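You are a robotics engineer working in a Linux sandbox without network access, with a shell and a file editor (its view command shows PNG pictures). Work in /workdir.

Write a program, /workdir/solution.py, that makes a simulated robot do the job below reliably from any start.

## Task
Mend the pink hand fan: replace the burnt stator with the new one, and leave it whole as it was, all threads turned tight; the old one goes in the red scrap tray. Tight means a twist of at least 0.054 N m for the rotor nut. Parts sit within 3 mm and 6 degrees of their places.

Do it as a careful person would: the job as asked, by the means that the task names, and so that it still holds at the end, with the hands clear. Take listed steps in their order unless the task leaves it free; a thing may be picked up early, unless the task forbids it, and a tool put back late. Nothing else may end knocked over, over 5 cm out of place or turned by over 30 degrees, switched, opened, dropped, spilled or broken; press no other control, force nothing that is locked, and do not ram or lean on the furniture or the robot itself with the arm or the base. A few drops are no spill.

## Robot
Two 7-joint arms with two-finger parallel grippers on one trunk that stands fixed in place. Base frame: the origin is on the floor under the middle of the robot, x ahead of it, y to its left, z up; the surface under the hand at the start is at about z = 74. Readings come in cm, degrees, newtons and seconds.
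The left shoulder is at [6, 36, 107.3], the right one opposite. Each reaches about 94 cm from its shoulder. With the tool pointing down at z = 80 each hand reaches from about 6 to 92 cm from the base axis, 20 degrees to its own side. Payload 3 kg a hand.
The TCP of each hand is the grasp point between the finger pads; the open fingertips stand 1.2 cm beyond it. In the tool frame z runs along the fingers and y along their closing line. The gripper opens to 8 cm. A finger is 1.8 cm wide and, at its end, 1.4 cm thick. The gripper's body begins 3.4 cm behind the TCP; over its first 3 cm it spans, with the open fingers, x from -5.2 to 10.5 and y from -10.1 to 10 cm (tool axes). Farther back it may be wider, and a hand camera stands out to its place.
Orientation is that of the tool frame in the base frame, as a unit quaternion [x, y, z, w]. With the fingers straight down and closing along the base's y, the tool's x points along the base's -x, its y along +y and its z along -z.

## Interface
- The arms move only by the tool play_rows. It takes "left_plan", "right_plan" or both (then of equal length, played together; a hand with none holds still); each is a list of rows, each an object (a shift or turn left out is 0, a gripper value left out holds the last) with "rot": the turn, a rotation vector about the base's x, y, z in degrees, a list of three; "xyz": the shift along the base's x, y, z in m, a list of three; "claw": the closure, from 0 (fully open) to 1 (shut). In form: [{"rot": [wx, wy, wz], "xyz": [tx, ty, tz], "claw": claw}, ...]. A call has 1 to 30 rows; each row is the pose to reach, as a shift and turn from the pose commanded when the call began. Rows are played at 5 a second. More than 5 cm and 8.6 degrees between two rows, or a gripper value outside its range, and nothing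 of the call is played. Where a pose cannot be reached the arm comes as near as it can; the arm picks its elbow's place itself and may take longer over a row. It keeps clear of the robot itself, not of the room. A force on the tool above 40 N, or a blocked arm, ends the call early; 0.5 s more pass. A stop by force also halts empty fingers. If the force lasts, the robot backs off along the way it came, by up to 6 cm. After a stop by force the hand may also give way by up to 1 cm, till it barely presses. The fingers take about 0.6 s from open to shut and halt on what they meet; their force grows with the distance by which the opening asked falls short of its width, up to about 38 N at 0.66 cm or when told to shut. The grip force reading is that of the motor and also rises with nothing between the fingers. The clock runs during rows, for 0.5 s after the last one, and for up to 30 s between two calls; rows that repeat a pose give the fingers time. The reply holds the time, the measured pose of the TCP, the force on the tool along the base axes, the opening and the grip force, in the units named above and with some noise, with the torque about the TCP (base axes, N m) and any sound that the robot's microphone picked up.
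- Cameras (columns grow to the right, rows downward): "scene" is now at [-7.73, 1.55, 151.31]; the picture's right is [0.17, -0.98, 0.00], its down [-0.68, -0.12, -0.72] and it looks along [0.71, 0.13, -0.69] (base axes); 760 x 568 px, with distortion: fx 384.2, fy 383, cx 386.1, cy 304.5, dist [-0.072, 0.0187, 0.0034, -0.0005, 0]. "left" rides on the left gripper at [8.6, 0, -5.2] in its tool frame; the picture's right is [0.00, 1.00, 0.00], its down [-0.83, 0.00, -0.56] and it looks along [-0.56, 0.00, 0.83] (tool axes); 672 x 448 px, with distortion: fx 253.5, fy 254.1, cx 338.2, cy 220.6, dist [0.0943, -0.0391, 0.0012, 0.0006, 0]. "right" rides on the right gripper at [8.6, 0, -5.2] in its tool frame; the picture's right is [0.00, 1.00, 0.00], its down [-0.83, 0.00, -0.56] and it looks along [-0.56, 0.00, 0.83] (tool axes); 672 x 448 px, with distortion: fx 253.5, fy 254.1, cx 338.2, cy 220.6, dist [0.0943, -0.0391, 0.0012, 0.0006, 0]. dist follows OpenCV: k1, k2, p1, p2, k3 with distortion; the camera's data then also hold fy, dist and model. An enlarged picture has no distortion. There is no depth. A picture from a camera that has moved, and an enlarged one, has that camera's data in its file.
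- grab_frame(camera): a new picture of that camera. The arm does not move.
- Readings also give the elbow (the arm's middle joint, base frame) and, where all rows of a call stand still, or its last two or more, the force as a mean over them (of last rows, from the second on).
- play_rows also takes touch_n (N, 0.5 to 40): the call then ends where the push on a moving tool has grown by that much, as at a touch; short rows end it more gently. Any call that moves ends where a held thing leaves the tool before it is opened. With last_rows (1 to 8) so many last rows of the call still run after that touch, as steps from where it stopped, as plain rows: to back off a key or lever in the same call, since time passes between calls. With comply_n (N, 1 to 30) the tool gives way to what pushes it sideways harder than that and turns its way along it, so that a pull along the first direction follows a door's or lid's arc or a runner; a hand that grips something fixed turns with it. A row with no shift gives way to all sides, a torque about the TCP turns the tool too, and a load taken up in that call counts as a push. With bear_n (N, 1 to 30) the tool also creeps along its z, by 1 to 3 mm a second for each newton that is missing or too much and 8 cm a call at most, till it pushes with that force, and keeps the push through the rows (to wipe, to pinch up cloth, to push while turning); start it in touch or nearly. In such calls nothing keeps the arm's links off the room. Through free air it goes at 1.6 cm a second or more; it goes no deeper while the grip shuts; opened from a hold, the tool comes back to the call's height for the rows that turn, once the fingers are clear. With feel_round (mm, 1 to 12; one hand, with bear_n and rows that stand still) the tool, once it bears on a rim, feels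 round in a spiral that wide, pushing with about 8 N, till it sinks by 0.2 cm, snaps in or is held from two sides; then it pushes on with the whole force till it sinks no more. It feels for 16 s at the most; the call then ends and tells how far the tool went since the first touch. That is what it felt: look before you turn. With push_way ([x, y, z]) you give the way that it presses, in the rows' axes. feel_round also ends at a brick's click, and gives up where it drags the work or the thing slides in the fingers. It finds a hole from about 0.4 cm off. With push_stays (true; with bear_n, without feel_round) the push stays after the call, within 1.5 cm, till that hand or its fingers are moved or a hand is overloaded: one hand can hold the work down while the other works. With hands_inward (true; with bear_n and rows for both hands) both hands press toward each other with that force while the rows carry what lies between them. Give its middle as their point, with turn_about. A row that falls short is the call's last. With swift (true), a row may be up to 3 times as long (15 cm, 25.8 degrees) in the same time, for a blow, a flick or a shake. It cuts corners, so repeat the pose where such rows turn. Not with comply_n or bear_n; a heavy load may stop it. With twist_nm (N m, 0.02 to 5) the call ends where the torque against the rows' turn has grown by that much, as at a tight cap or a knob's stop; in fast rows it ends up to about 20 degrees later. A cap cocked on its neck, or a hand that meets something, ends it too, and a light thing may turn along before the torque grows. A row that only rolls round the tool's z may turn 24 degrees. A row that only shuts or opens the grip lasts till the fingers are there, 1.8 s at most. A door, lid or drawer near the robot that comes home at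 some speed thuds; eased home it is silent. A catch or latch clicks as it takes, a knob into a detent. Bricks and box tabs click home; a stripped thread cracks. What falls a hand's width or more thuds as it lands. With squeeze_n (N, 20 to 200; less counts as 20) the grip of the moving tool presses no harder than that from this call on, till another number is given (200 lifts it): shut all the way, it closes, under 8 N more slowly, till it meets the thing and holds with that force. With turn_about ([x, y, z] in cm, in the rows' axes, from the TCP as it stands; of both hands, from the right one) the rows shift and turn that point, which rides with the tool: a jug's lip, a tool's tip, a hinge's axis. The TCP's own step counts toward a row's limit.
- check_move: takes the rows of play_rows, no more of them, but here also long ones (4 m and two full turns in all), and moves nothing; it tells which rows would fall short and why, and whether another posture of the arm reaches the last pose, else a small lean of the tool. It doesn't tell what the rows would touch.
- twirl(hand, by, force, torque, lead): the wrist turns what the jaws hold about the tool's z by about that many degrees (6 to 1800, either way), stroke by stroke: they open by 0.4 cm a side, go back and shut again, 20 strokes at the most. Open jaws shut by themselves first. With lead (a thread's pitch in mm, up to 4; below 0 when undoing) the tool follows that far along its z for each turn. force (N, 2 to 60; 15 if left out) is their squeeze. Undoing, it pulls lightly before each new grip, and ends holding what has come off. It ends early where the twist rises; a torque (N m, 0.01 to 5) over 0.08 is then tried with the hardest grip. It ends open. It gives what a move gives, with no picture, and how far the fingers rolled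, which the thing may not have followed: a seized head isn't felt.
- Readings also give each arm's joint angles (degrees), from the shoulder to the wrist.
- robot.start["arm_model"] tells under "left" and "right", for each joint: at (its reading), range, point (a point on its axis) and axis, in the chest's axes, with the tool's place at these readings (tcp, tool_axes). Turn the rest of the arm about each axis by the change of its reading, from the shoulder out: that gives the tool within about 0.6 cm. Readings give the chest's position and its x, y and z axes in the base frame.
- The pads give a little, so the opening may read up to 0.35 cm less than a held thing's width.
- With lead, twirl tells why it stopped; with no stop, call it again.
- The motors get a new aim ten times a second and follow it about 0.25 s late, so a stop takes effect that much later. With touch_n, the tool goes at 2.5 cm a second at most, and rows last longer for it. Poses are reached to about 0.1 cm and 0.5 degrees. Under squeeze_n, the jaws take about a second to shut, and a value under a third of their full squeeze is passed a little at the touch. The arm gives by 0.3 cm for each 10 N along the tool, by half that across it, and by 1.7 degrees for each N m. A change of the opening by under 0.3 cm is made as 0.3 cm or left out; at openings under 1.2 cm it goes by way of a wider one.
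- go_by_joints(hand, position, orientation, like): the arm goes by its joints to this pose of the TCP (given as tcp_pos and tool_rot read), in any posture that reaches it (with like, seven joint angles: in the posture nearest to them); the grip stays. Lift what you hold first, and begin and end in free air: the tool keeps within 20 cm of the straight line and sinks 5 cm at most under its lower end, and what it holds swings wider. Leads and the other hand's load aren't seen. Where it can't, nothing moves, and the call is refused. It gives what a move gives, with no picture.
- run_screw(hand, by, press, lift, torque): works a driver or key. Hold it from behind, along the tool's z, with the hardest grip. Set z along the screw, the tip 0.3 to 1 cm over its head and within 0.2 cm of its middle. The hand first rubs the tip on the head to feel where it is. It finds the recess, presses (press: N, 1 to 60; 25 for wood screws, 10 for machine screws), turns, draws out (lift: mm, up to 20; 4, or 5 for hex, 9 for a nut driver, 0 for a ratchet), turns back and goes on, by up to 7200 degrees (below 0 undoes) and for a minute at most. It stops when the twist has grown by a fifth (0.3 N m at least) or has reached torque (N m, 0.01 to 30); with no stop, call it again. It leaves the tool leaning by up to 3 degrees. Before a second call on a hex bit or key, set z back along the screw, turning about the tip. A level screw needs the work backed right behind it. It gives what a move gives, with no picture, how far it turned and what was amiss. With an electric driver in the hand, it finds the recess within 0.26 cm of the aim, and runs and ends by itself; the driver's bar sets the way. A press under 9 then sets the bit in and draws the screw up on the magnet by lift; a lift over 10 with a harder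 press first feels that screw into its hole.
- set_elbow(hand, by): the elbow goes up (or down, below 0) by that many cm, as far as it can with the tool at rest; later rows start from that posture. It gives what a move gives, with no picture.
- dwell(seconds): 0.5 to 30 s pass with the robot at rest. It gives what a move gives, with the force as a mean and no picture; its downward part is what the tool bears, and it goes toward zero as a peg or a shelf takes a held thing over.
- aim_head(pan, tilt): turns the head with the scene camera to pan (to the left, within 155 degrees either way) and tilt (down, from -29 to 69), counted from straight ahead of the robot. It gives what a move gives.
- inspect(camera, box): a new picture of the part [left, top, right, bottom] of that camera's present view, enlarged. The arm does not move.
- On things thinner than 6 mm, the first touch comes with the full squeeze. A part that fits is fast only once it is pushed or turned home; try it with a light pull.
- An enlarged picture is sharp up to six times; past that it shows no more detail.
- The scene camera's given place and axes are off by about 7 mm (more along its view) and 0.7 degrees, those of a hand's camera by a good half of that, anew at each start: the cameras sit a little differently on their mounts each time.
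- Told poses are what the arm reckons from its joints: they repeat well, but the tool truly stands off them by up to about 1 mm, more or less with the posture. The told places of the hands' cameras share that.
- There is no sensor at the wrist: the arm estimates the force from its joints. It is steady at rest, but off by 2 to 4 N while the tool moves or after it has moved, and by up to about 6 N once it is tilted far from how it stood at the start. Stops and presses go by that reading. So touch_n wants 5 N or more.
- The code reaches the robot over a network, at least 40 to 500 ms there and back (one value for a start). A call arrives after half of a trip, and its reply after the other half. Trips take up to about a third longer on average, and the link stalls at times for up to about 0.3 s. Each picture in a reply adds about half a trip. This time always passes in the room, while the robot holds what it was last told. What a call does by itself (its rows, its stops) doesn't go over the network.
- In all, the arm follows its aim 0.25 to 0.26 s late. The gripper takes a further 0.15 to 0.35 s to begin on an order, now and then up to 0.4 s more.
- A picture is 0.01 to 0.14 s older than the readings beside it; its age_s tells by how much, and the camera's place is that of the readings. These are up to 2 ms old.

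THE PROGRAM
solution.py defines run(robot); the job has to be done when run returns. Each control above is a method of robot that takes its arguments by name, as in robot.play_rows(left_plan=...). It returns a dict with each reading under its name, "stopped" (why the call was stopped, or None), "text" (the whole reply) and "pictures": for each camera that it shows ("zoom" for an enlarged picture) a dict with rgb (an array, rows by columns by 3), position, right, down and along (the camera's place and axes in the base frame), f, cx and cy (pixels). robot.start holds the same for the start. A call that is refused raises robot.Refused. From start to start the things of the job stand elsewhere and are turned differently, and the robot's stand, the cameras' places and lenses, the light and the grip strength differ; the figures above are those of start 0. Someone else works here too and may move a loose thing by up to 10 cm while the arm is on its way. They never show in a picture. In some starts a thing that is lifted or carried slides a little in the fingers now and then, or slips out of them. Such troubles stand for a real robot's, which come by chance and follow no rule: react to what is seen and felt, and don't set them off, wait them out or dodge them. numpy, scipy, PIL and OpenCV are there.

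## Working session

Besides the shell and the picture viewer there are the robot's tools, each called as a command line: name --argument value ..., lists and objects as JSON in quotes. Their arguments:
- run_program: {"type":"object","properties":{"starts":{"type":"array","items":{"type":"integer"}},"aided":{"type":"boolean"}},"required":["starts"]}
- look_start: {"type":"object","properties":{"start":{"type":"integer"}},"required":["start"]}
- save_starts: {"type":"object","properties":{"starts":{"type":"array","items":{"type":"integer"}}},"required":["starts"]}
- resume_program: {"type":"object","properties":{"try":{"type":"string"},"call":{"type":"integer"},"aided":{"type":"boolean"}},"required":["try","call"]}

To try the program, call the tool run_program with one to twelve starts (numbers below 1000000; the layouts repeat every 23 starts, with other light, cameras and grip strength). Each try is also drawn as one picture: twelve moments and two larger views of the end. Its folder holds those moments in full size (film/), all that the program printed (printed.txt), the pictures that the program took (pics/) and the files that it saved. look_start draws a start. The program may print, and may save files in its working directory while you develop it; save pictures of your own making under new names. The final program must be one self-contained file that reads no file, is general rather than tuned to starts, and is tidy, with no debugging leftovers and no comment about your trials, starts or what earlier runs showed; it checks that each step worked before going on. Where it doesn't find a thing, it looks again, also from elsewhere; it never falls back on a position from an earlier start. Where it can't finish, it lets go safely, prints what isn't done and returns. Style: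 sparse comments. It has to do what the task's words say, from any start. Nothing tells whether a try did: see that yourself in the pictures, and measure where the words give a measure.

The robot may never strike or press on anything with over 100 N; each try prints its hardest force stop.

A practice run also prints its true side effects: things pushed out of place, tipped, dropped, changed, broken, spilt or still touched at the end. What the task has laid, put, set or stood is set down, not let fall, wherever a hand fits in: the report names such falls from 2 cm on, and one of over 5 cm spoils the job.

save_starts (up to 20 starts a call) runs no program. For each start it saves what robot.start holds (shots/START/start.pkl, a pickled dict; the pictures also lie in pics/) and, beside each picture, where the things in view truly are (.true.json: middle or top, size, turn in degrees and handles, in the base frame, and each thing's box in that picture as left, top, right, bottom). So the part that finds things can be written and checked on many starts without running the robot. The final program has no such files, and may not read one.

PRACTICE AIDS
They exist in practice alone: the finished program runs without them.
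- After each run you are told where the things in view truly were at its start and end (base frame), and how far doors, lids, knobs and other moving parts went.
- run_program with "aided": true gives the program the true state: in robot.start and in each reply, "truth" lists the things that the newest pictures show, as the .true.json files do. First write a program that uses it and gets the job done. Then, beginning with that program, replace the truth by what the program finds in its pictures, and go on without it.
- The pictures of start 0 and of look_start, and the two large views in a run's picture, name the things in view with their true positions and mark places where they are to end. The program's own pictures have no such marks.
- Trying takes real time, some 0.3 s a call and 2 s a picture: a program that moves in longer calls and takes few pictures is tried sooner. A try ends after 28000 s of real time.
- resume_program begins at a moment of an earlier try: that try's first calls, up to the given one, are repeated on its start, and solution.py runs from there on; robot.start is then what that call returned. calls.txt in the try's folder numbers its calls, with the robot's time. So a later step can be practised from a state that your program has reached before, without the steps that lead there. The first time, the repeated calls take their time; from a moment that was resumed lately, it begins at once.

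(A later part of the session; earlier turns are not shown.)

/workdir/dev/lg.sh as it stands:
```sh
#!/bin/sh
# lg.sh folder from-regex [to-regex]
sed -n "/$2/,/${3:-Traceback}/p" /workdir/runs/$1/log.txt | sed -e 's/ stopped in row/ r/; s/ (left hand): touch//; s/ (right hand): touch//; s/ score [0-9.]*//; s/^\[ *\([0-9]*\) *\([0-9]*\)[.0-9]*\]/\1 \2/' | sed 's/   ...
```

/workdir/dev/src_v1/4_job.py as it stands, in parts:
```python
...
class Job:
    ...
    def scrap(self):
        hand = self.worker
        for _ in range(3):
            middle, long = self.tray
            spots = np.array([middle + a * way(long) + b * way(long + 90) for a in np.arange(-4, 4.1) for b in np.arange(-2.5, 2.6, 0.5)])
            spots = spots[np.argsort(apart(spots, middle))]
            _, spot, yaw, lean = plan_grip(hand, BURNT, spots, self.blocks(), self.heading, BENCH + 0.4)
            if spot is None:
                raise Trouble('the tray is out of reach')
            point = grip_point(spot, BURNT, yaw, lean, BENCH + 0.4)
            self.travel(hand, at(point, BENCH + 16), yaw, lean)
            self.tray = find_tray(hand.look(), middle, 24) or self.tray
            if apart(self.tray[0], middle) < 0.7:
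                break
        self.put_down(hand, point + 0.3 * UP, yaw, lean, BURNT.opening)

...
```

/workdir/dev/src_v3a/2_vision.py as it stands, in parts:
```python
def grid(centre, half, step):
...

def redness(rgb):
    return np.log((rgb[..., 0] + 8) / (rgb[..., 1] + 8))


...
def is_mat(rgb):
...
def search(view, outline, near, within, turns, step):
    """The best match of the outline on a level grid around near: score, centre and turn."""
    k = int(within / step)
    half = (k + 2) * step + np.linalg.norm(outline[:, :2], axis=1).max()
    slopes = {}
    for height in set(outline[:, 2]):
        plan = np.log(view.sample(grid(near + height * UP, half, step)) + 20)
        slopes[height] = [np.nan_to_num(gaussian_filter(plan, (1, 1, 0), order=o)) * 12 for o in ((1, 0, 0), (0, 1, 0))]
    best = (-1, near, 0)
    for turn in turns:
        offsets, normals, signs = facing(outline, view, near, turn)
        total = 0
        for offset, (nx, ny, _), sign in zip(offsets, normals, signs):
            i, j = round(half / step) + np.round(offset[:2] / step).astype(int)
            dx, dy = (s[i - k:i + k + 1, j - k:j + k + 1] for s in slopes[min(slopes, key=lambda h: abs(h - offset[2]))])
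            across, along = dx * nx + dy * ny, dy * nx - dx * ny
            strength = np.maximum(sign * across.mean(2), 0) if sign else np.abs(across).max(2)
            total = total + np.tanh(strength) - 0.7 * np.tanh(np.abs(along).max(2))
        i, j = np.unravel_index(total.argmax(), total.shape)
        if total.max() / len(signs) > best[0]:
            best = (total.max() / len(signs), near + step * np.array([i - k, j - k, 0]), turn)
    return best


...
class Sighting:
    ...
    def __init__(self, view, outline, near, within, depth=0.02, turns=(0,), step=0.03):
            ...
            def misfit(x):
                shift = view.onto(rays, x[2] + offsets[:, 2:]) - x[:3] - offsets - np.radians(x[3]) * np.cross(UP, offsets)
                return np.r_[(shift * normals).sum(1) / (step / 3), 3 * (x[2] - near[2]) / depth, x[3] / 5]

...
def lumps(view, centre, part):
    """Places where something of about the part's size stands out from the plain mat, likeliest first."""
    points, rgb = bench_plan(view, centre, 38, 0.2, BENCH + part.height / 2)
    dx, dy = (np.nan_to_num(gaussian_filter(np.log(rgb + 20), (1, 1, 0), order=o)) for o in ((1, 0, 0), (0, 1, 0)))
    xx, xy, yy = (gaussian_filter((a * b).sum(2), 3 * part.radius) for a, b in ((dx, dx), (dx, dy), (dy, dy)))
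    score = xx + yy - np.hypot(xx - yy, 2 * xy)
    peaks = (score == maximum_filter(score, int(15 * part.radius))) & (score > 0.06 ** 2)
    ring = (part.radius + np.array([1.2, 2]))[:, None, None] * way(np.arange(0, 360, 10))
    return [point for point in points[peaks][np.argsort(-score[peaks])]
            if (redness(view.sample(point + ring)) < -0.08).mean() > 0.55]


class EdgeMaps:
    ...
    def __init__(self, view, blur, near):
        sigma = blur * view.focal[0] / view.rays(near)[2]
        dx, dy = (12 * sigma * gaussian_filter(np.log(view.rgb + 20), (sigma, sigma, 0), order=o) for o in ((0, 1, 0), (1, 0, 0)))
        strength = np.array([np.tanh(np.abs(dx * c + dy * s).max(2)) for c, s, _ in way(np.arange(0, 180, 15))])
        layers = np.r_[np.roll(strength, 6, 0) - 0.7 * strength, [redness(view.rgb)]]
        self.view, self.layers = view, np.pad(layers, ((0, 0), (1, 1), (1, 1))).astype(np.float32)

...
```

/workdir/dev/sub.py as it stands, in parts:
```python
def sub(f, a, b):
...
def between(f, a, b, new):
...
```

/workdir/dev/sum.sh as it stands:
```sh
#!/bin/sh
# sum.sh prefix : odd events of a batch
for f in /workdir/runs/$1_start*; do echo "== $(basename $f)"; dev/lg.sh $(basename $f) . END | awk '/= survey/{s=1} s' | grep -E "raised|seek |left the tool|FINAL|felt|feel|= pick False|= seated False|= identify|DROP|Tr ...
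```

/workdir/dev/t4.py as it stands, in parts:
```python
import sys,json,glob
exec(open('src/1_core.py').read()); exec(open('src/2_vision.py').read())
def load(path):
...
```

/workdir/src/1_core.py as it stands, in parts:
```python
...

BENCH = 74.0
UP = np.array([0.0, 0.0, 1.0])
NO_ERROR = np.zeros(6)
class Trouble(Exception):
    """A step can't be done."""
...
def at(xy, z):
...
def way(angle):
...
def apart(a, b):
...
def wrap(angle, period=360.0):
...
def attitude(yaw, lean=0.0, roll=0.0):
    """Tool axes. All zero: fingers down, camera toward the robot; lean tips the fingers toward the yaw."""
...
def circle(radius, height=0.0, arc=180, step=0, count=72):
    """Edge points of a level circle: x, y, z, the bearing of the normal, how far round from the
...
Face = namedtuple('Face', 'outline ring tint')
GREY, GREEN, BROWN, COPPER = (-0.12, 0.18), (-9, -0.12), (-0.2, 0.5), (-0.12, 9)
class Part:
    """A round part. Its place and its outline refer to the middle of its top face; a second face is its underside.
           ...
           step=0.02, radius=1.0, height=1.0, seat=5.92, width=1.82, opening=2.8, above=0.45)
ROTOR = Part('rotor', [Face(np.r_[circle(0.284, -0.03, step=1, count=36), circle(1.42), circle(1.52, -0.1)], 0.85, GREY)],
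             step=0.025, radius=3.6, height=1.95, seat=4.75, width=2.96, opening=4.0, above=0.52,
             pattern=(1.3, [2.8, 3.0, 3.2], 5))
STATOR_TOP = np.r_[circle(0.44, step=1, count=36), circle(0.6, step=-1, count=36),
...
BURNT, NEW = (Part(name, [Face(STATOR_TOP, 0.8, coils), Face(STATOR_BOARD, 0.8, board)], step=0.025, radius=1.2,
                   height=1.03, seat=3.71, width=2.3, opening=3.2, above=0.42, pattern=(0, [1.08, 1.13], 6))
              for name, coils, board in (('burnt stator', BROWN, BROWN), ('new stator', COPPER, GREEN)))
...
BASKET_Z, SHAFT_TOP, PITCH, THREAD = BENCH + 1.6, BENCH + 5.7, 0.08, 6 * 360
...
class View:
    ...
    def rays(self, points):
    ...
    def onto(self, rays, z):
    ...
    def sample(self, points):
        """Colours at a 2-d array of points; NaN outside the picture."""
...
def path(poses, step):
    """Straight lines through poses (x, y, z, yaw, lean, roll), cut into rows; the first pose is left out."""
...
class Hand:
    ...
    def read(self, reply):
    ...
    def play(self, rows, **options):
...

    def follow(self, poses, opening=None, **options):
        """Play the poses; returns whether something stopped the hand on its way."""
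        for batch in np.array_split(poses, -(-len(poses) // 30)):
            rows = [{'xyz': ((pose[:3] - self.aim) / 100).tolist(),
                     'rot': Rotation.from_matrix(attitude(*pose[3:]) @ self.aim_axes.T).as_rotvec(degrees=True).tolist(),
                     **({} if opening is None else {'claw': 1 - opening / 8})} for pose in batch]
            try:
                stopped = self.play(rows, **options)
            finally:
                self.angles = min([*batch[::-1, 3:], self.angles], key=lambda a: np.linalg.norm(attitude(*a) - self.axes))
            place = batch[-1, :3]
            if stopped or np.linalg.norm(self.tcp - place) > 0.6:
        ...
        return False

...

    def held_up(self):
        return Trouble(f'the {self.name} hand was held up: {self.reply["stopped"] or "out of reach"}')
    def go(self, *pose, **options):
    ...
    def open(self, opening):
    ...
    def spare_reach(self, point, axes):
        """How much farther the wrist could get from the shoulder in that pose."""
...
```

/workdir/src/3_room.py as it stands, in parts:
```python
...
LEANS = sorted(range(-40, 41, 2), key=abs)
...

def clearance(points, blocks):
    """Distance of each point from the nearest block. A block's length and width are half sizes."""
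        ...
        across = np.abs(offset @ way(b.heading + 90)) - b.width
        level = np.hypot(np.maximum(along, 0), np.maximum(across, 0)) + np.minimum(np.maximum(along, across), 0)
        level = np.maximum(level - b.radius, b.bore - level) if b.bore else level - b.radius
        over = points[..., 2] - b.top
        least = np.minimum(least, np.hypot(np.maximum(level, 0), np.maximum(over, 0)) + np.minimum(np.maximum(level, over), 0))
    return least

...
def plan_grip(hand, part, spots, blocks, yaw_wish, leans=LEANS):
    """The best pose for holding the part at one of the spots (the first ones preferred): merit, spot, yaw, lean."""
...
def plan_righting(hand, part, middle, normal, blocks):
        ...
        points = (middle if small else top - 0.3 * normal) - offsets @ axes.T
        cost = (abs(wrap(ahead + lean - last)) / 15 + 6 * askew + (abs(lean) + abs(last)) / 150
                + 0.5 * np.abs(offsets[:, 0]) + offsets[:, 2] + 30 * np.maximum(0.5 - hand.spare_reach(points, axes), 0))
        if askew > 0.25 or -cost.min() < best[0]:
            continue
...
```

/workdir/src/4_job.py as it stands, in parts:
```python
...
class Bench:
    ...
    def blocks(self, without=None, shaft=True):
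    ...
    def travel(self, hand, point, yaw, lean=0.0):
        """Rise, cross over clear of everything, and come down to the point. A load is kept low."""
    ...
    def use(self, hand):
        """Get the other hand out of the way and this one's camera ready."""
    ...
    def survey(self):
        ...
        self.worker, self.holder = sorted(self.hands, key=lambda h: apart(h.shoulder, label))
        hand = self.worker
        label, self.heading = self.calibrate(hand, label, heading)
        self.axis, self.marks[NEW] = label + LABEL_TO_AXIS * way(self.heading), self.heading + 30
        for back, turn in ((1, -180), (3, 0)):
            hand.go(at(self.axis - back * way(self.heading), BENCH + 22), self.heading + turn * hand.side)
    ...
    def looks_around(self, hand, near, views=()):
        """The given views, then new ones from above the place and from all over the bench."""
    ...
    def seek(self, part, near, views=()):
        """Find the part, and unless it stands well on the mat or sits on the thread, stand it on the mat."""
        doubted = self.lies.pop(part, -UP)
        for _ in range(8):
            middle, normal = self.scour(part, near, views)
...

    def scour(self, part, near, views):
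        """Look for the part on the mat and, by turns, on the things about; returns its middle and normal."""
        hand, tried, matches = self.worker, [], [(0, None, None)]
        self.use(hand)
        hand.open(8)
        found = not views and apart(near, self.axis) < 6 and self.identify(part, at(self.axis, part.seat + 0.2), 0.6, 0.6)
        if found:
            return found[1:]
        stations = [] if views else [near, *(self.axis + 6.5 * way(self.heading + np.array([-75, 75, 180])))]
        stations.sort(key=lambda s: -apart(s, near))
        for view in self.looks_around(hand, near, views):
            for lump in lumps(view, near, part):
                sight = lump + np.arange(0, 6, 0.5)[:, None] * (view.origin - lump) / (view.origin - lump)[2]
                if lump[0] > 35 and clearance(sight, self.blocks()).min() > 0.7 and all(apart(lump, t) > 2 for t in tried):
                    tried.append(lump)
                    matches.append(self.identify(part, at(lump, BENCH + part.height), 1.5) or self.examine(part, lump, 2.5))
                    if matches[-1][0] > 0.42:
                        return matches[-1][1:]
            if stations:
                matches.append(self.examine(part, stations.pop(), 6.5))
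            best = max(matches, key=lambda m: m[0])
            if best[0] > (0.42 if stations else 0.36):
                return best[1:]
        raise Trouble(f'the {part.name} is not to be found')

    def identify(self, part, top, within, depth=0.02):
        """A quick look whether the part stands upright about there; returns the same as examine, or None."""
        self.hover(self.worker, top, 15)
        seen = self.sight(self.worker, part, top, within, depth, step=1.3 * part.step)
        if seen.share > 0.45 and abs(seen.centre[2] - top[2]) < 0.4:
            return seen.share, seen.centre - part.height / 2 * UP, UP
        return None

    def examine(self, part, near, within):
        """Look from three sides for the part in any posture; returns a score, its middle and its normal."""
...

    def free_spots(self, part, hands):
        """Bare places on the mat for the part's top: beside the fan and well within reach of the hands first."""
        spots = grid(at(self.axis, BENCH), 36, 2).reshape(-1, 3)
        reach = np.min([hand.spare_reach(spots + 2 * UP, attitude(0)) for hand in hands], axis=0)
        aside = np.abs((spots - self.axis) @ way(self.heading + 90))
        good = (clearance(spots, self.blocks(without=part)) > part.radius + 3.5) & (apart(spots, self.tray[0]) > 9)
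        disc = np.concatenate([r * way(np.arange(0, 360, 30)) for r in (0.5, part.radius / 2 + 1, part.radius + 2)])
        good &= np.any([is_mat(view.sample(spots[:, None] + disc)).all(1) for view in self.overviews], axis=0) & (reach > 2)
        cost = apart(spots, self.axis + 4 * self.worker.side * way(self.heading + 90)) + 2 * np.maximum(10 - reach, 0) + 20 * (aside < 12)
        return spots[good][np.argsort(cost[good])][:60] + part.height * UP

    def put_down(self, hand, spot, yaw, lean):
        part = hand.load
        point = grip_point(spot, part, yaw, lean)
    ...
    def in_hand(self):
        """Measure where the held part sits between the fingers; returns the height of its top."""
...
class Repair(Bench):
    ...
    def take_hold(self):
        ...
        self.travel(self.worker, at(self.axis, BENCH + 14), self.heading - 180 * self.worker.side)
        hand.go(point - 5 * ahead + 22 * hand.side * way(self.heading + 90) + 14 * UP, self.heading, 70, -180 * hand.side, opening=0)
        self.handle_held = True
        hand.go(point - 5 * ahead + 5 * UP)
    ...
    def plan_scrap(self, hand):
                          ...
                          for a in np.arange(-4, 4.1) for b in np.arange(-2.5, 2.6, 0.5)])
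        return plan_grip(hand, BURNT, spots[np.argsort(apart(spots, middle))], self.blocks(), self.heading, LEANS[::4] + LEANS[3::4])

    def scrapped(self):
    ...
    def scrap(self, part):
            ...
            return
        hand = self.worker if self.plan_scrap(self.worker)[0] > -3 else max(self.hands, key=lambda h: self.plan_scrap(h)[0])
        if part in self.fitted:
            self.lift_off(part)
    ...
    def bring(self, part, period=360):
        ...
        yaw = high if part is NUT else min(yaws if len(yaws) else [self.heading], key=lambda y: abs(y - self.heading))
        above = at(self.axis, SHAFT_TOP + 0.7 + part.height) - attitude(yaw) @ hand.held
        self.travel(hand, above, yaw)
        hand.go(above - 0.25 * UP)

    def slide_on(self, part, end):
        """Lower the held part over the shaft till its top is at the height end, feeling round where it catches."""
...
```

```bash
cd /workdir && python - <<'EOF'
exec(open('/workdir/dev/sub.py').read())
C, V, R, J = 'src/1_core.py', 'src/2_vision.py', 'src/3_room.py', 'src/4_job.py'
sub(C, '''ROTOR = Part('rotor', [Face(np.r_[circle(0.284, -0.03, step=1, count=36), circle(1.42), circle(1.52, -0.1)], 0.85, GREY)],
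''', '''ROTOR = Part('rotor', [Face(np.r_[circle(0.284, -0.03, step=1, count=36), circle(1.42),
                                  circle(1.52, -0.1)], 0.85, GREY)],
''')
between(C, '    def follow(', '    def held_up(', '''    def row(self, pose, opening):
        turn = Rotation.from_matrix(attitude(*pose[3:]) @ self.aim_axes.T)
        row = {'xyz': ((pose[:3] - self.aim) / 100).tolist(), 'rot': turn.as_rotvec(degrees=True).tolist()}
        return row if opening is None else {**row, 'claw': 1 - opening / 8}

    def follow(self, poses, opening=None, **options):
        """Play the poses; returns whether something stopped the hand on its way."""
        for batch in np.array_split(poses, -(-len(poses) // 30)):
            try:
                stopped = self.play([self.row(pose, opening) for pose in batch], **options)
            finally:
                passed = [*batch[::-1, 3:], self.angles]
                self.angles = min(passed, key=lambda a: np.linalg.norm(attitude(*a) - self.axes))
            place = batch[-1, :3]
            if stopped or np.linalg.norm(self.tcp - place) > 0.6:
                self.aim, self.aim_axes = self.tcp, self.axes
                return True
            self.angles = batch[-1, 3:]
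            self.aim, self.aim_axes = place + 0.3 * (self.tcp - place), attitude(*self.angles)
        return False

    def move(self, point=None, yaw=None, lean=None, roll=None, step=4.0, **options):
        angles = [old if new is None else new for old, new in zip(self.angles, (yaw, lean, roll))]
        end = np.r_[self.aim if point is None else point, angles]
        return self.follow(path([np.r_[self.aim, self.angles], end], step), **options)

''')
sub(V, '''            dx, dy = (s[i - k:i + k + 1, j - k:j + k + 1] for s in slopes[min(slopes, key=lambda h: abs(h - offset[2]))])
''', '''            height = min(slopes, key=lambda h: abs(h - offset[2]))
            dx, dy = (s[i - k:i + k + 1, j - k:j + k + 1] for s in slopes[height])
''')
sub(V, '''                shift = view.onto(rays, x[2] + offsets[:, 2:]) - x[:3] - offsets - np.radians(x[3]) * np.cross(UP, offsets)
''', '''                expected = x[:3] + offsets + np.radians(x[3]) * np.cross(UP, offsets)
                shift = view.onto(rays, x[2] + offsets[:, 2:]) - expected
''')
sub(V, '''def redness(rgb):''', '''def gradients(rgb, sigma=1):
    """Slopes of the colours' logarithms along the two axes of a picture."""
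    level = np.log(rgb + 20)
    return [12 * sigma * np.nan_to_num(gaussian_filter(level, (sigma, sigma, 0), order=order))
            for order in ((1, 0, 0), (0, 1, 0))]


def redness(rgb):''')
sub(V, '''    slopes = {}
    for height in set(outline[:, 2]):
        plan = np.log(view.sample(grid(near + height * UP, half, step)) + 20)
        slopes[height] = [np.nan_to_num(gaussian_filter(plan, (1, 1, 0), order=o)) * 12 for o in ((1, 0, 0), (0, 1, 0))]
''', '''    slopes = {height: gradients(view.sample(grid(near + height * UP, half, step))) for height in set(outline[:, 2])}
''')
sub(V, '''    dx, dy = (np.nan_to_num(gaussian_filter(np.log(rgb + 20), (1, 1, 0), order=o)) for o in ((1, 0, 0), (0, 1, 0)))
''', '''    dx, dy = gradients(rgb)
''')
sub(V, "(score > 0.06 ** 2)", "(score > 0.52)")
sub(V, '''        sigma = blur * view.focal[0] / view.rays(near)[2]
        dx, dy = (12 * sigma * gaussian_filter(np.log(view.rgb + 20), (sigma, sigma, 0), order=o) for o in ((0, 1, 0), (1, 0, 0)))
''', '''        dy, dx = gradients(view.rgb, blur * view.focal[0] / view.rays(near)[2])
''')
sub(R, '''def clearance(points, blocks):''', '''def corner_distance(a, b):
    """Signed distance from a square corner, given those from its two sides."""
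    return np.hypot(np.maximum(a, 0), np.maximum(b, 0)) + np.minimum(np.maximum(a, b), 0)


def clearance(points, blocks):''')
sub(R, '''        level = np.hypot(np.maximum(along, 0), np.maximum(across, 0)) + np.minimum(np.maximum(along, across), 0)
''', '''        level = corner_distance(along, across)
''')
sub(R, '''        over = points[..., 2] - b.top
        least = np.minimum(least, np.hypot(np.maximum(level, 0), np.maximum(over, 0)) + np.minimum(np.maximum(level, over), 0))
''', '''        least = np.minimum(least, corner_distance(level, points[..., 2] - b.top))
''')
sub(R, '''        cost = (abs(wrap(ahead + lean - last)) / 15 + 6 * askew + (abs(lean) + abs(last)) / 150
                + 0.5 * np.abs(offsets[:, 0]) + offsets[:, 2] + 30 * np.maximum(0.5 - hand.spare_reach(points, axes), 0))
''', '''        cost = (abs(wrap(ahead + lean - last)) / 15 + 6 * askew + (abs(lean) + abs(last)) / 150
                + np.abs(offsets) @ [0.5, 0, 1] + 30 * np.maximum(0.5 - hand.spare_reach(points, axes), 0))
''')
between(J, '    def scour(', '    def identify(', '''    def scour(self, part, near, views):
        """Look for the part on its seat, on the mat and on the things about; returns its middle and normal."""
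        self.use(self.worker)
        self.worker.open(8)
        tried, matches, stations = [], [(0, None, None)], []
        if not views:
            found = apart(near, self.axis) < 6 and self.identify(part, at(self.axis, part.seat + 0.2), 0.6, 0.6)
            if found:
                return found[1:]
            stations = [near, *(self.axis + 6.5 * way(self.heading + np.array([-75, 75, 180])))]
            stations.sort(key=lambda s: -apart(s, near))
        for view in self.looks_around(self.worker, near, views):
            for lump in lumps(view, near, part):
                if self.unexplained(view, lump) and all(apart(lump, t) > 2 for t in tried):
                    tried.append(lump)
                    found = self.identify(part, at(lump, BENCH + part.height), 1.5) or self.examine(part, lump, 2.5)
                    if found[0] > 0.42:
                        return found[1:]
                    matches.append(found)
            if stations:
                matches.append(self.examine(part, stations.pop(), 6.5))
            best = max(matches, key=lambda m: m[0])
            if best[0] > (0.42 if stations else 0.36):
                return best[1:]
        raise Trouble(f'the {part.name} is not to be found')

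    def unexplained(self, view, point):
        """Whether the point is on the bench and nothing that is known stands there or hides it."""
        sight = point + np.arange(0, 6, 0.5)[:, None] * (view.origin - point) / (view.origin - point)[2]
        return point[0] > BENCH_FRONT and clearance(sight, self.blocks()).min() > 0.7

''')
sub(C, "BENCH = 74.0\n", "BENCH, BENCH_FRONT = 74.0, 35.0\n")
between(J, '    def free_spots(', '    def put_down(', '''    def free_spots(self, part, hands):
        """Bare places on the mat for the part's top: beside the fan and well within reach of the hands first."""
        spots, left = grid(at(self.axis, BENCH), 36, 2).reshape(-1, 3), way(self.heading + 90)
        reach = np.min([hand.spare_reach(spots + 2 * UP, attitude(0)) for hand in hands], axis=0)
        disc = np.concatenate([r * way(np.arange(0, 360, 30)) for r in (0.5, part.radius / 2 + 1, part.radius + 2)])
        bare = np.any([is_mat(view.sample(spots[:, None] + disc)).all(1) for view in self.overviews], axis=0)
        roomy = (clearance(spots, self.blocks(without=part)) > part.radius + 3.5) & (apart(spots, self.tray[0]) > 9)
        good = bare & roomy & (reach > 2)
        cost = (apart(spots, self.axis + 4 * self.worker.side * left) + 2 * np.maximum(10 - reach, 0)
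                + 20 * (np.abs((spots - self.axis) @ left) < 12))
        return spots[good][np.argsort(cost[good])][:60] + part.height * UP

''')
sub(J, '''        hand.go(point - 5 * ahead + 22 * hand.side * way(self.heading + 90) + 14 * UP, self.heading, 70, -180 * hand.side, opening=0)
''', '''        aside = 22 * hand.side * way(self.heading + 90)
        hand.go(point - 5 * ahead + aside + 14 * UP, self.heading, 70, -180 * hand.side, opening=0)
''')
sub(J, '''        return plan_grip(hand, BURNT, spots[np.argsort(apart(spots, middle))], self.blocks(), self.heading, LEANS[::4] + LEANS[3::4])
''', '''        spots = spots[np.argsort(apart(spots, middle))]
        return plan_grip(hand, BURNT, spots, self.blocks(), self.heading, LEANS[::4] + LEANS[3::4])
''')
sub(J, '''        hand = self.worker if self.plan_scrap(self.worker)[0] > -3 else max(self.hands, key=lambda h: self.plan_scrap(h)[0])
''', '''        hand = self.worker
        if self.plan_scrap(hand)[0] < -3:
            hand = max(self.hands, key=lambda h: self.plan_scrap(h)[0])
''')
sub(J, '''        above = at(self.axis, SHAFT_TOP + 0.7 + part.height) - attitude(yaw) @ hand.held
        self.travel(hand, above, yaw)
        hand.go(above - 0.25 * UP)
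''', '''        above = at(self.axis, SHAFT_TOP + 0.7 + part.height)
        self.travel(hand, above - attitude(yaw) @ hand.held, yaw)
        self.in_hand()
        hand.go(above - attitude(yaw) @ hand.held - 0.25 * UP)
''')
sub(J, '''        doubted = self.lies.pop(part, -UP)
''', '''        doubted = self.lies.pop(part, np.full(3, np.inf))
''')
EOF
awk 'length > 120 {print FILENAME":"FNR":"$0}' src/*.py; dev/build.sh; cp -r src dev/src_v3b
```

```text
(no output)
```

run_program --starts '[156,157,158,159,160,161,162,163,164,165,166,167]' --aided true

```text
start 156: the program ran to its end; ended at 653 s after 329 calls; force stops 0; side effects: none; picture: runs/053_start156/film.png
truly, at the start (base frame, cm): new stator middle [53.4, 16.6, 74.6], turned 30.0 degrees; white rotor middle [79.2, 11.0, 77.8], turned -90.0 degrees; front guard middle [79.0, 11.0, 79.6], turned -90.0 degrees; rework scrap top [77.0, -14.0, 74.4], turned -90.0 degrees; red scrap tray middle [77.0, -14.0, 75.5], turned -90.0 degrees; pink hand fan middle [74.9, 11.0, 77.2], turned -90.0 degrees; spare part peg middle [73.0, 28.0, 74.6], turned -90.0 degrees
truly, at the end (base frame, cm): new stator middle [78.9, 11.1, 77.2], turned 33.0 degrees; white rotor middle [79.0, 11.1, 77.8], turned -90.0 degrees; front guard middle [78.8, 11.1, 79.6], turned -90.0 degrees; burnt stator middle [77.6, -13.9, 74.9], turned -101.0 degrees; rework scrap top [76.8, -14.1, 74.4], turned -90.0 degrees; spare part peg middle [73.0, 28.0, 74.6], turned -90.0 degrees
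The fan is mended.

start 157: the program ran to its end; ended at 637 s after 309 calls; force stops 0; side effects: none; picture: runs/053_start157/film.png
truly, at the start (base frame, cm): new stator middle [60.3, 21.0, 74.6], turned -3.0 degrees; white rotor middle [74.2, 6.0, 77.8], turned -90.0 degrees; front guard middle [74.0, 6.0, 79.6], turned -90.0 degrees; rework scrap top [72.0, -19.0, 74.4], turned -90.0 degrees; red scrap tray middle [72.0, -19.0, 75.5], turned -90.0 degrees; spare part peg middle [68.0, 23.0, 74.6], turned -90.0 degrees; pink hand fan middle [69.8, 6.0, 77.2], turned -90.0 degrees
truly, at the end (base frame, cm): white rotor middle [74.1, 6.1, 77.8], turned -87.0 degrees; front guard middle [73.9, 6.1, 79.6], turned -84.0 degrees; burnt stator middle [72.5, -18.8, 74.9], turned -107.0 degrees; rework scrap top [71.8, -19.0, 74.4], turned -90.0 degrees; spare part peg middle [68.0, 23.0, 74.6], turned -90.0 degrees
The fan is mended.

start 158: the program ran to its end; ended at 723 s after 336 calls; force stops 0; side effects: none; picture: runs/053_start158/film.png
truly, at the start (base frame, cm): new stator middle [62.7, 13.8, 74.6], turned -85.0 degrees; white rotor middle [74.2, 1.0, 77.8], turned -90.0 degrees; front guard middle [74.0, 1.0, 79.6], turned -90.0 degrees; rework scrap top [72.0, -24.0, 74.4], turned -90.0 degrees; spare part peg middle [68.0, 18.0, 74.6], turned -90.0 degrees; pink hand fan middle [69.8, 1.0, 77.2], turned -90.0 degrees; red scrap tray middle [72.0, -24.0, 75.5], turned -90.0 degrees; leaflet middle [100.9, 7.2, 87.3], turned -97.0 degrees
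truly, at the end (base frame, cm): new stator middle [73.8, 1.2, 77.2], turned -151.0 degrees; white rotor middle [74.0, 1.1, 77.8], turned -89.0 degrees; front guard middle [73.9, 1.1, 79.6], turned -90.0 degrees; burnt stator middle [71.9, -23.9, 74.9], turned -96.0 degrees; rework scrap top [72.0, -24.0, 74.4], turned -90.0 degrees; red scrap tray middle [72.0, -24.0, 75.5], turned -90.0 degrees; spare part peg middle [68.0, 18.0, 74.6], turned -90.0 degrees
The fan is mended.

start 159: the program ran to its end; ended at 674 s after 315 calls; force stops 0; side effects: none; picture: runs/053_start159/film.png
truly, at the start (base frame, cm): new stator middle [70.0, -3.4, 74.6], turned 62.0 degrees; white rotor middle [74.2, 6.0, 77.8], turned -90.0 degrees; front guard middle [74.0, 6.0, 79.6], turned -90.0 degrees; rework scrap top [72.0, -19.0, 74.4], turned -90.0 degrees; spare part peg middle [68.0, 23.0, 74.6], turned -90.0 degrees; pink hand fan middle [69.8, 6.0, 77.2], turned -90.0 degrees; red scrap tray middle [72.0, -19.0, 75.5], turned -90.0 degrees
truly, at the end (base frame, cm): new stator middle [73.8, 5.9, 77.2], turned 149.0 degrees; white rotor middle [74.0, 6.0, 77.8], turned -91.0 degrees; front guard middle [73.8, 6.0, 79.6], turned -90.0 degrees; burnt stator middle [72.6, -18.9, 74.9], turned -106.0 degrees; rework scrap top [72.0, -19.0, 74.4], turned -90.0 degrees; spare part peg middle [68.0, 23.0, 74.6], turned -90.0 degrees
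The fan is mended.

start 160: the program ran to its end; ended at 615 s after 314 calls; force stops 0; side effects: none; picture: runs/053_start160/film.png
truly, at the start (base frame, cm): new stator middle [48.0, 5.5, 74.6], turned 176.0 degrees; white rotor middle [69.2, 6.0, 77.8], turned -90.0 degrees; front guard middle [69.0, 6.0, 79.6], turned -90.0 degrees; rework scrap top [67.0, -19.0, 74.4], turned -90.0 degrees; red scrap tray middle [67.0, -19.0, 75.5], turned -90.0 degrees; spare part peg middle [63.0, 23.0, 74.6], turned -90.0 degrees; pink hand fan middle [64.8, 6.0, 77.2], turned -90.0 degrees
truly, at the end (base frame, cm): white rotor middle [69.1, 5.9, 77.8], turned -89.0 degrees; front guard middle [68.9, 5.9, 79.6], turned -90.0 degrees; burnt stator middle [66.4, -18.9, 74.9], turned -105.0 degrees; rework scrap top [67.0, -19.0, 74.4], turned -90.0 degrees; spare part peg middle [63.0, 23.0, 74.6], turned -90.0 degrees; red scrap tray middle [67.0, -19.0, 75.5], turned -90.0 degrees
The fan is mended.

start 161: the program ran to its end; ended at 663 s after 319 calls; force stops 0; side effects: none; picture: runs/053_start161/film.png
truly, at the start (base frame, cm): new stator middle [55.9, 39.3, 74.6], turned -10.0 degrees; white rotor middle [74.2, 16.0, 77.8], turned -90.0 degrees; front guard middle [74.0, 16.0, 79.6], turned -90.0 degrees; rework scrap top [72.0, -9.0, 74.4], turned -90.0 degrees; spare part peg middle [68.0, 33.0, 74.6], turned -90.0 degrees; red scrap tray middle [72.0, -9.0, 75.5], turned -90.0 degrees; pink hand fan middle [69.9, 16.0, 77.2], turned -90.0 degrees
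truly, at the end (base frame, cm): white rotor middle [74.2, 15.9, 77.8], turned -91.0 degrees; front guard middle [74.1, 15.9, 79.6], turned -90.0 degrees; burnt stator middle [71.1, -9.2, 74.9], turned -90.0 degrees; rework scrap top [72.0, -9.0, 74.4], turned -90.0 degrees; spare part peg middle [68.0, 33.0, 74.6], turned -90.0 degrees
The fan is mended.

start 162: the program ran to its end; ended at 762 s after 314 calls; force stops 0; side effects: none; picture: runs/053_start162/film.png
truly, at the start (base frame, cm): new stator middle [51.5, 24.5, 74.6], turned -130.0 degrees; white rotor middle [69.2, 6.0, 77.8], turned -90.0 degrees; front guard middle [69.0, 6.0, 79.6], turned -90.0 degrees; rework scrap top [67.0, -19.0, 74.4], turned -90.0 degrees; red scrap tray middle [67.0, -19.0, 75.5], turned -90.0 degrees; spare part peg middle [63.0, 23.0, 74.6], turned -90.0 degrees; pink hand fan middle [64.8, 6.0, 77.2], turned -90.0 degrees
truly, at the end (base frame, cm): white rotor middle [69.1, 6.1, 77.8], turned -90.0 degrees; front guard middle [69.0, 6.1, 79.6], turned -90.0 degrees; burnt stator middle [67.2, -19.0, 74.9], turned -90.0 degrees; rework scrap top [67.0, -19.0, 74.4], turned -90.0 degrees; spare part peg middle [63.0, 23.0, 74.6], turned -90.0 degrees; red scrap tray middle [67.0, -19.0, 75.5], turned -90.0 degrees
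The fan is mended.

start 163: the program ran to its end; ended at 648 s after 322 calls; force stops 0; side effects: none; picture: runs/053_start163/film.png
truly, at the start (base frame, cm): new stator middle [89.5, 10.0, 74.6], turned -126.0 degrees; white rotor middle [79.2, 16.0, 77.8], turned -90.0 degrees; front guard middle [79.0, 16.0, 79.6], turned -90.0 degrees; rework scrap top [77.0, -9.0, 74.4], turned -90.0 degrees; red scrap tray middle [77.0, -9.0, 75.5], turned -90.0 degrees; pink hand fan middle [74.8, 16.0, 77.2], turned -90.0 degrees; spare part peg middle [73.0, 33.0, 74.6], turned -90.0 degrees
truly, at the end (base frame, cm): new stator middle [78.9, 15.8, 77.2], turned -151.0 degrees; white rotor middle [79.1, 15.9, 77.8], turned -91.0 degrees; rotor nut middle [79.0, 15.9, 79.4], turned 123.0 degrees; front guard middle [79.0, 15.9, 79.6], turned -91.0 degrees; burnt stator middle [76.3, -9.0, 74.9], turned -91.0 degrees; rework scrap top [77.0, -9.0, 74.4], turned -90.0 degrees; spare part peg middle [73.0, 33.0, 74.6], turned -90.0 degrees
The fan is mended.

start 164: the program ran to its end; ended at 681 s after 351 calls; force stops 0; side effects: none; picture: runs/053_start164/film.png
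truly, at the start (base frame, cm): new stator middle [81.6, 7.2, 74.6], turned -165.0 degrees; white rotor middle [79.2, -4.0, 77.8], turned -90.0 degrees; front guard middle [79.0, -4.0, 79.6], turned -90.0 degrees; rework scrap top [77.0, -29.0, 74.4], turned -90.0 degrees; spare part peg middle [73.0, 13.0, 74.6], turned -90.0 degrees; red scrap tray middle [77.0, -29.0, 75.5], turned -90.0 degrees; pink hand fan middle [74.8, -4.0, 77.2], turned -90.0 degrees
truly, at the end (base frame, cm): new stator middle [78.8, -4.1, 77.2], turned -153.0 degrees; white rotor middle [79.0, -4.1, 77.8], turned -92.0 degrees; front guard middle [78.8, -4.1, 79.6], turned -91.0 degrees; burnt stator middle [76.8, -28.9, 74.9], turned -88.0 degrees; rework scrap top [77.0, -29.0, 74.4], turned -90.0 degrees
The fan is mended.

start 165: the program ran to its end; ended at 582 s after 308 calls; force stops 0; side effects: none; picture: runs/053_start165/film.png
truly, at the start (base frame, cm): new stator middle [71.0, -6.4, 74.6], turned 40.0 degrees; white rotor middle [69.2, 6.0, 77.8], turned -90.0 degrees; front guard middle [69.0, 6.0, 79.6], turned -90.0 degrees; rework scrap top [67.0, -19.0, 74.4], turned -90.0 degrees; spare part peg middle [63.0, 23.0, 74.6], turned -90.0 degrees; red scrap tray middle [67.0, -19.0, 75.5], turned -90.0 degrees; pink hand fan middle [64.8, 6.0, 77.2], turned -90.0 degrees
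truly, at the end (base frame, cm): new stator middle [68.9, 5.9, 77.2], turned 90.0 degrees; white rotor middle [69.1, 5.9, 77.8], turned -91.0 degrees; front guard middle [69.0, 5.9, 79.6], turned -90.0 degrees; burnt stator middle [66.5, -19.1, 74.9], turned -105.0 degrees; rework scrap top [67.0, -19.0, 74.4], turned -90.0 degrees; spare part peg middle [63.0, 23.0, 74.6], turned -90.0 degrees; red scrap tray middle [67.0, -19.0, 75.5], turned -90.0 degrees
The fan is mended.

start 166: the program ran to its end; ended at 644 s after 314 calls; force stops 0; side effects: none; picture: runs/053_start166/film.png
truly, at the start (base frame, cm): new stator middle [46.8, 23.4, 74.6], turned 37.0 degrees; white rotor middle [69.2, 6.0, 77.8], turned -90.0 degrees; front guard middle [69.0, 6.0, 79.6], turned -90.0 degrees; rework scrap top [67.0, -19.0, 74.4], turned -90.0 degrees; spare part peg middle [63.0, 23.0, 74.6], turned -90.0 degrees; red scrap tray middle [67.0, -19.0, 75.5], turned -90.0 degrees; pink hand fan middle [64.8, 6.0, 77.2], turned -90.0 degrees
truly, at the end (base frame, cm): white rotor middle [68.9, 6.0, 77.8], turned -90.0 degrees; front guard middle [68.7, 6.0, 79.6], turned -93.0 degrees; burnt stator middle [66.5, -19.0, 74.9], turned -94.0 degrees; rework scrap top [67.0, -19.0, 74.4], turned -90.0 degrees; spare part peg middle [63.0, 23.0, 74.6], turned -90.0 degrees; red scrap tray middle [67.0, -19.0, 75.5], turned -90.0 degrees
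The fan is mended.

start 167: the program ran to its end; ended at 689 s after 322 calls; force stops 0; side effects: none; picture: runs/053_start167/film.png
truly, at the start (base frame, cm): new stator middle [70.2, -1.9, 74.6], turned 76.0 degrees; white rotor middle [74.2, 11.0, 77.8], turned -90.0 degrees; front guard middle [74.0, 11.0, 79.6], turned -90.0 degrees; rework scrap top [72.0, -14.0, 74.4], turned -90.0 degrees; spare part peg middle [68.0, 28.0, 74.6], turned -90.0 degrees; red scrap tray middle [72.0, -14.0, 75.5], turned -90.0 degrees; pink hand fan middle [69.9, 11.0, 77.2], turned -90.0 degrees
truly, at the end (base frame, cm): white rotor middle [74.1, 11.2, 77.8], turned -83.0 degrees; front guard middle [74.0, 11.2, 79.6], turned -91.0 degrees; burnt stator middle [71.5, -13.9, 74.9], turned -87.0 degrees; rework scrap top [72.0, -14.0, 74.4], turned -90.0 degrees; spare part peg middle [68.0, 28.0, 74.6], turned -90.0 degrees
The fan is mended.
```

```bash
cd /workdir; ls; cat dev/build.sh; dev/sum.sh 053 | head -60
```

```text
dev
pics
runs
shots
solution.py
src
start0
view
#!/bin/sh
cd /workdir && cat src/*.py > solution.py
if [ "$1" != "final" ]; then cat dev/hook.py $1 >> solution.py; fi
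python -c "import ast;ast.parse(open('/workdir/solution.py').read())"
== 053_start156
168 363 seek rotor [74.94 39.21 75.95]
173 370 = identify (0.93, [71.03 47.05 74.99], [0. 0. 1.]) true [71.1 46.9 76. ] yaw -80.0 tilt 0
173 370 = pick False 
329 653 FINAL front gua [-0.1 0. 79.6] 0 t0 | rotor nut [ 0.1 0.1 79.4] 218 t0 | white rot [ 0.1 0. 77.8] 0 t0 | burnt sta [ -1.3 -25. 74.9] -11 t0 | new stato [ 0. 0. 77.2] 123 t0
== 053_start157
309 636 FINAL front gua [ 0. 0. 79.6] 6 t0 | rotor nut [ 0. 0.1 79.4] 214 t0 | white rot [ 0.2 0. 77.8] 3 t0 | burnt sta [ -1.4 -24.9 74.9] -17 t0 | new stato [ 0. 0.1 77.2] 59 t0
== 053_start158
336 722 FINAL front gua [ 0. 0. 79.6] 0 t0 | rotor nut [ 0. 0. 79.4] 202 t0 | white rot [ 0.1 0. 77.8] 1 t0 | burnt sta [ -2. -25. 74.9] -6 t0 | new stato [-0.1 0.1 77.2] -61 t0
== 053_start159
315 673 FINAL front gua [-0.1 0. 79.6] 0 t0 | rotor nut [-0.1 0. 79.4] 234 t0 | white rot [ 0.1 0. 77.8] -1 t0 | burnt sta [ -1.3 -24.9 74.9] -16 t0 | new stato [-0.1 -0.1 77.2] 239 t0
== 053_start160
314 615 FINAL front gua [ 0.1 -0. 79.6] 1 t0 | rotor nut [ 0.1 -0. 79.4] 174 t0 | white rot [ 0.3 -0. 77.8] 2 t0 | burnt sta [ -2.4 -24.8 74.9] -14 t0 | new stato [ 0.1 0.1 77.2] 240 t0
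== 053_start161
319 662 FINAL front gua [ 0.1 -0. 79.6] 1 t0 | rotor nut [ 0.2 -0. 79.4] 204 t0 | white rot [ 0.2 -0. 77.8] 0 t0 | burnt sta [ -2.9 -25.1 74.9] 1 t0 | new stato [ 0.1 -0. 77.2] 58 t0
== 053_start162
314 761 FINAL front gua [ 0. 0. 79.6] 0 t0 | rotor nut [ 0. 0. 79.4] 228 t0 | white rot [ 0.1 0. 77.8] 0 t0 | burnt sta [ -1.8 -25.1 74.9] 0 t0 | new stato [-0. 0. 77.2] -60 t0
== 053_start163
322 647 FINAL front gua [ 0.1 0.1 79.6] 0 t0 | rotor nut [ 0.1 0.1 79.4] 214 t0 | white rot [ 0.2 0.1 77.8] 0 t0 | burnt sta [ -2.6 -24.8 74.9] 0 t0 | new stato [-0. -0. 77.2] -60 t0
== 053_start164
183 380 seek rotor [58.8 9.76 75.95]
188 387 = identify (0.87, [49.82 13.22 74.98], [0. 0. 1.]) true [50. 13.3 76. ] yaw -89.0 tilt 0
188 387 = pick False 
351 680 FINAL front gua [-0. -0. 79.6] 0 t0 | rotor nut [ 0.1 -0. 79.4] 8 t0 | white rot [ 0.2 -0. 77.8] -1 t0 | burnt sta [ -2. -24.8 74.9] 3 t0 | new stato [-0. -0. 77.2] -62 t0
== 053_start165
308 581 FINAL front gua [ 0.1 -0. 79.6] 1 t0 | rotor nut [ 0.1 -0.1 79.4] 174 t0 | white rot [ 0.2 -0. 77.8] 0 t0 | burnt sta [ -2.4 -25. 74.9] -14 t0 | new stato [-0. -0. 77.2] 181 t0
== 053_start166
314 643 FINAL front gua [-0. 0. 79.6] -3 t0 | rotor nut [ 0. 0. 79.4] 214 t0 | white rot [ 0.2 0. 77.8] 0 t0 | burnt sta [ -2.2 -25. 74.9] -4 t0 | new stato [-0. 0. 77.2] 120 t0
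== 053_start167
282 620 seek guard [56.08 27.23 75.9 ]
287 628 = identify (0.72, [46.78 24.06 74.96], [0. 0. 1.]) true [46.8 24. 76. ] yaw -91.0 tilt 0
287 628 = pick False 
322 688 FINAL front gua [ 0.1 0. 79.6] -2 t0 | rotor nut [ 0.1 0. 79.4] 188 t0 | white rot [ 0.2 0. 77.8] 6 t0 | burnt sta [ -2.4 -25.1 74.9] 2 t0 | new stato [ 0.1 0. 77.2] 119 t0
```

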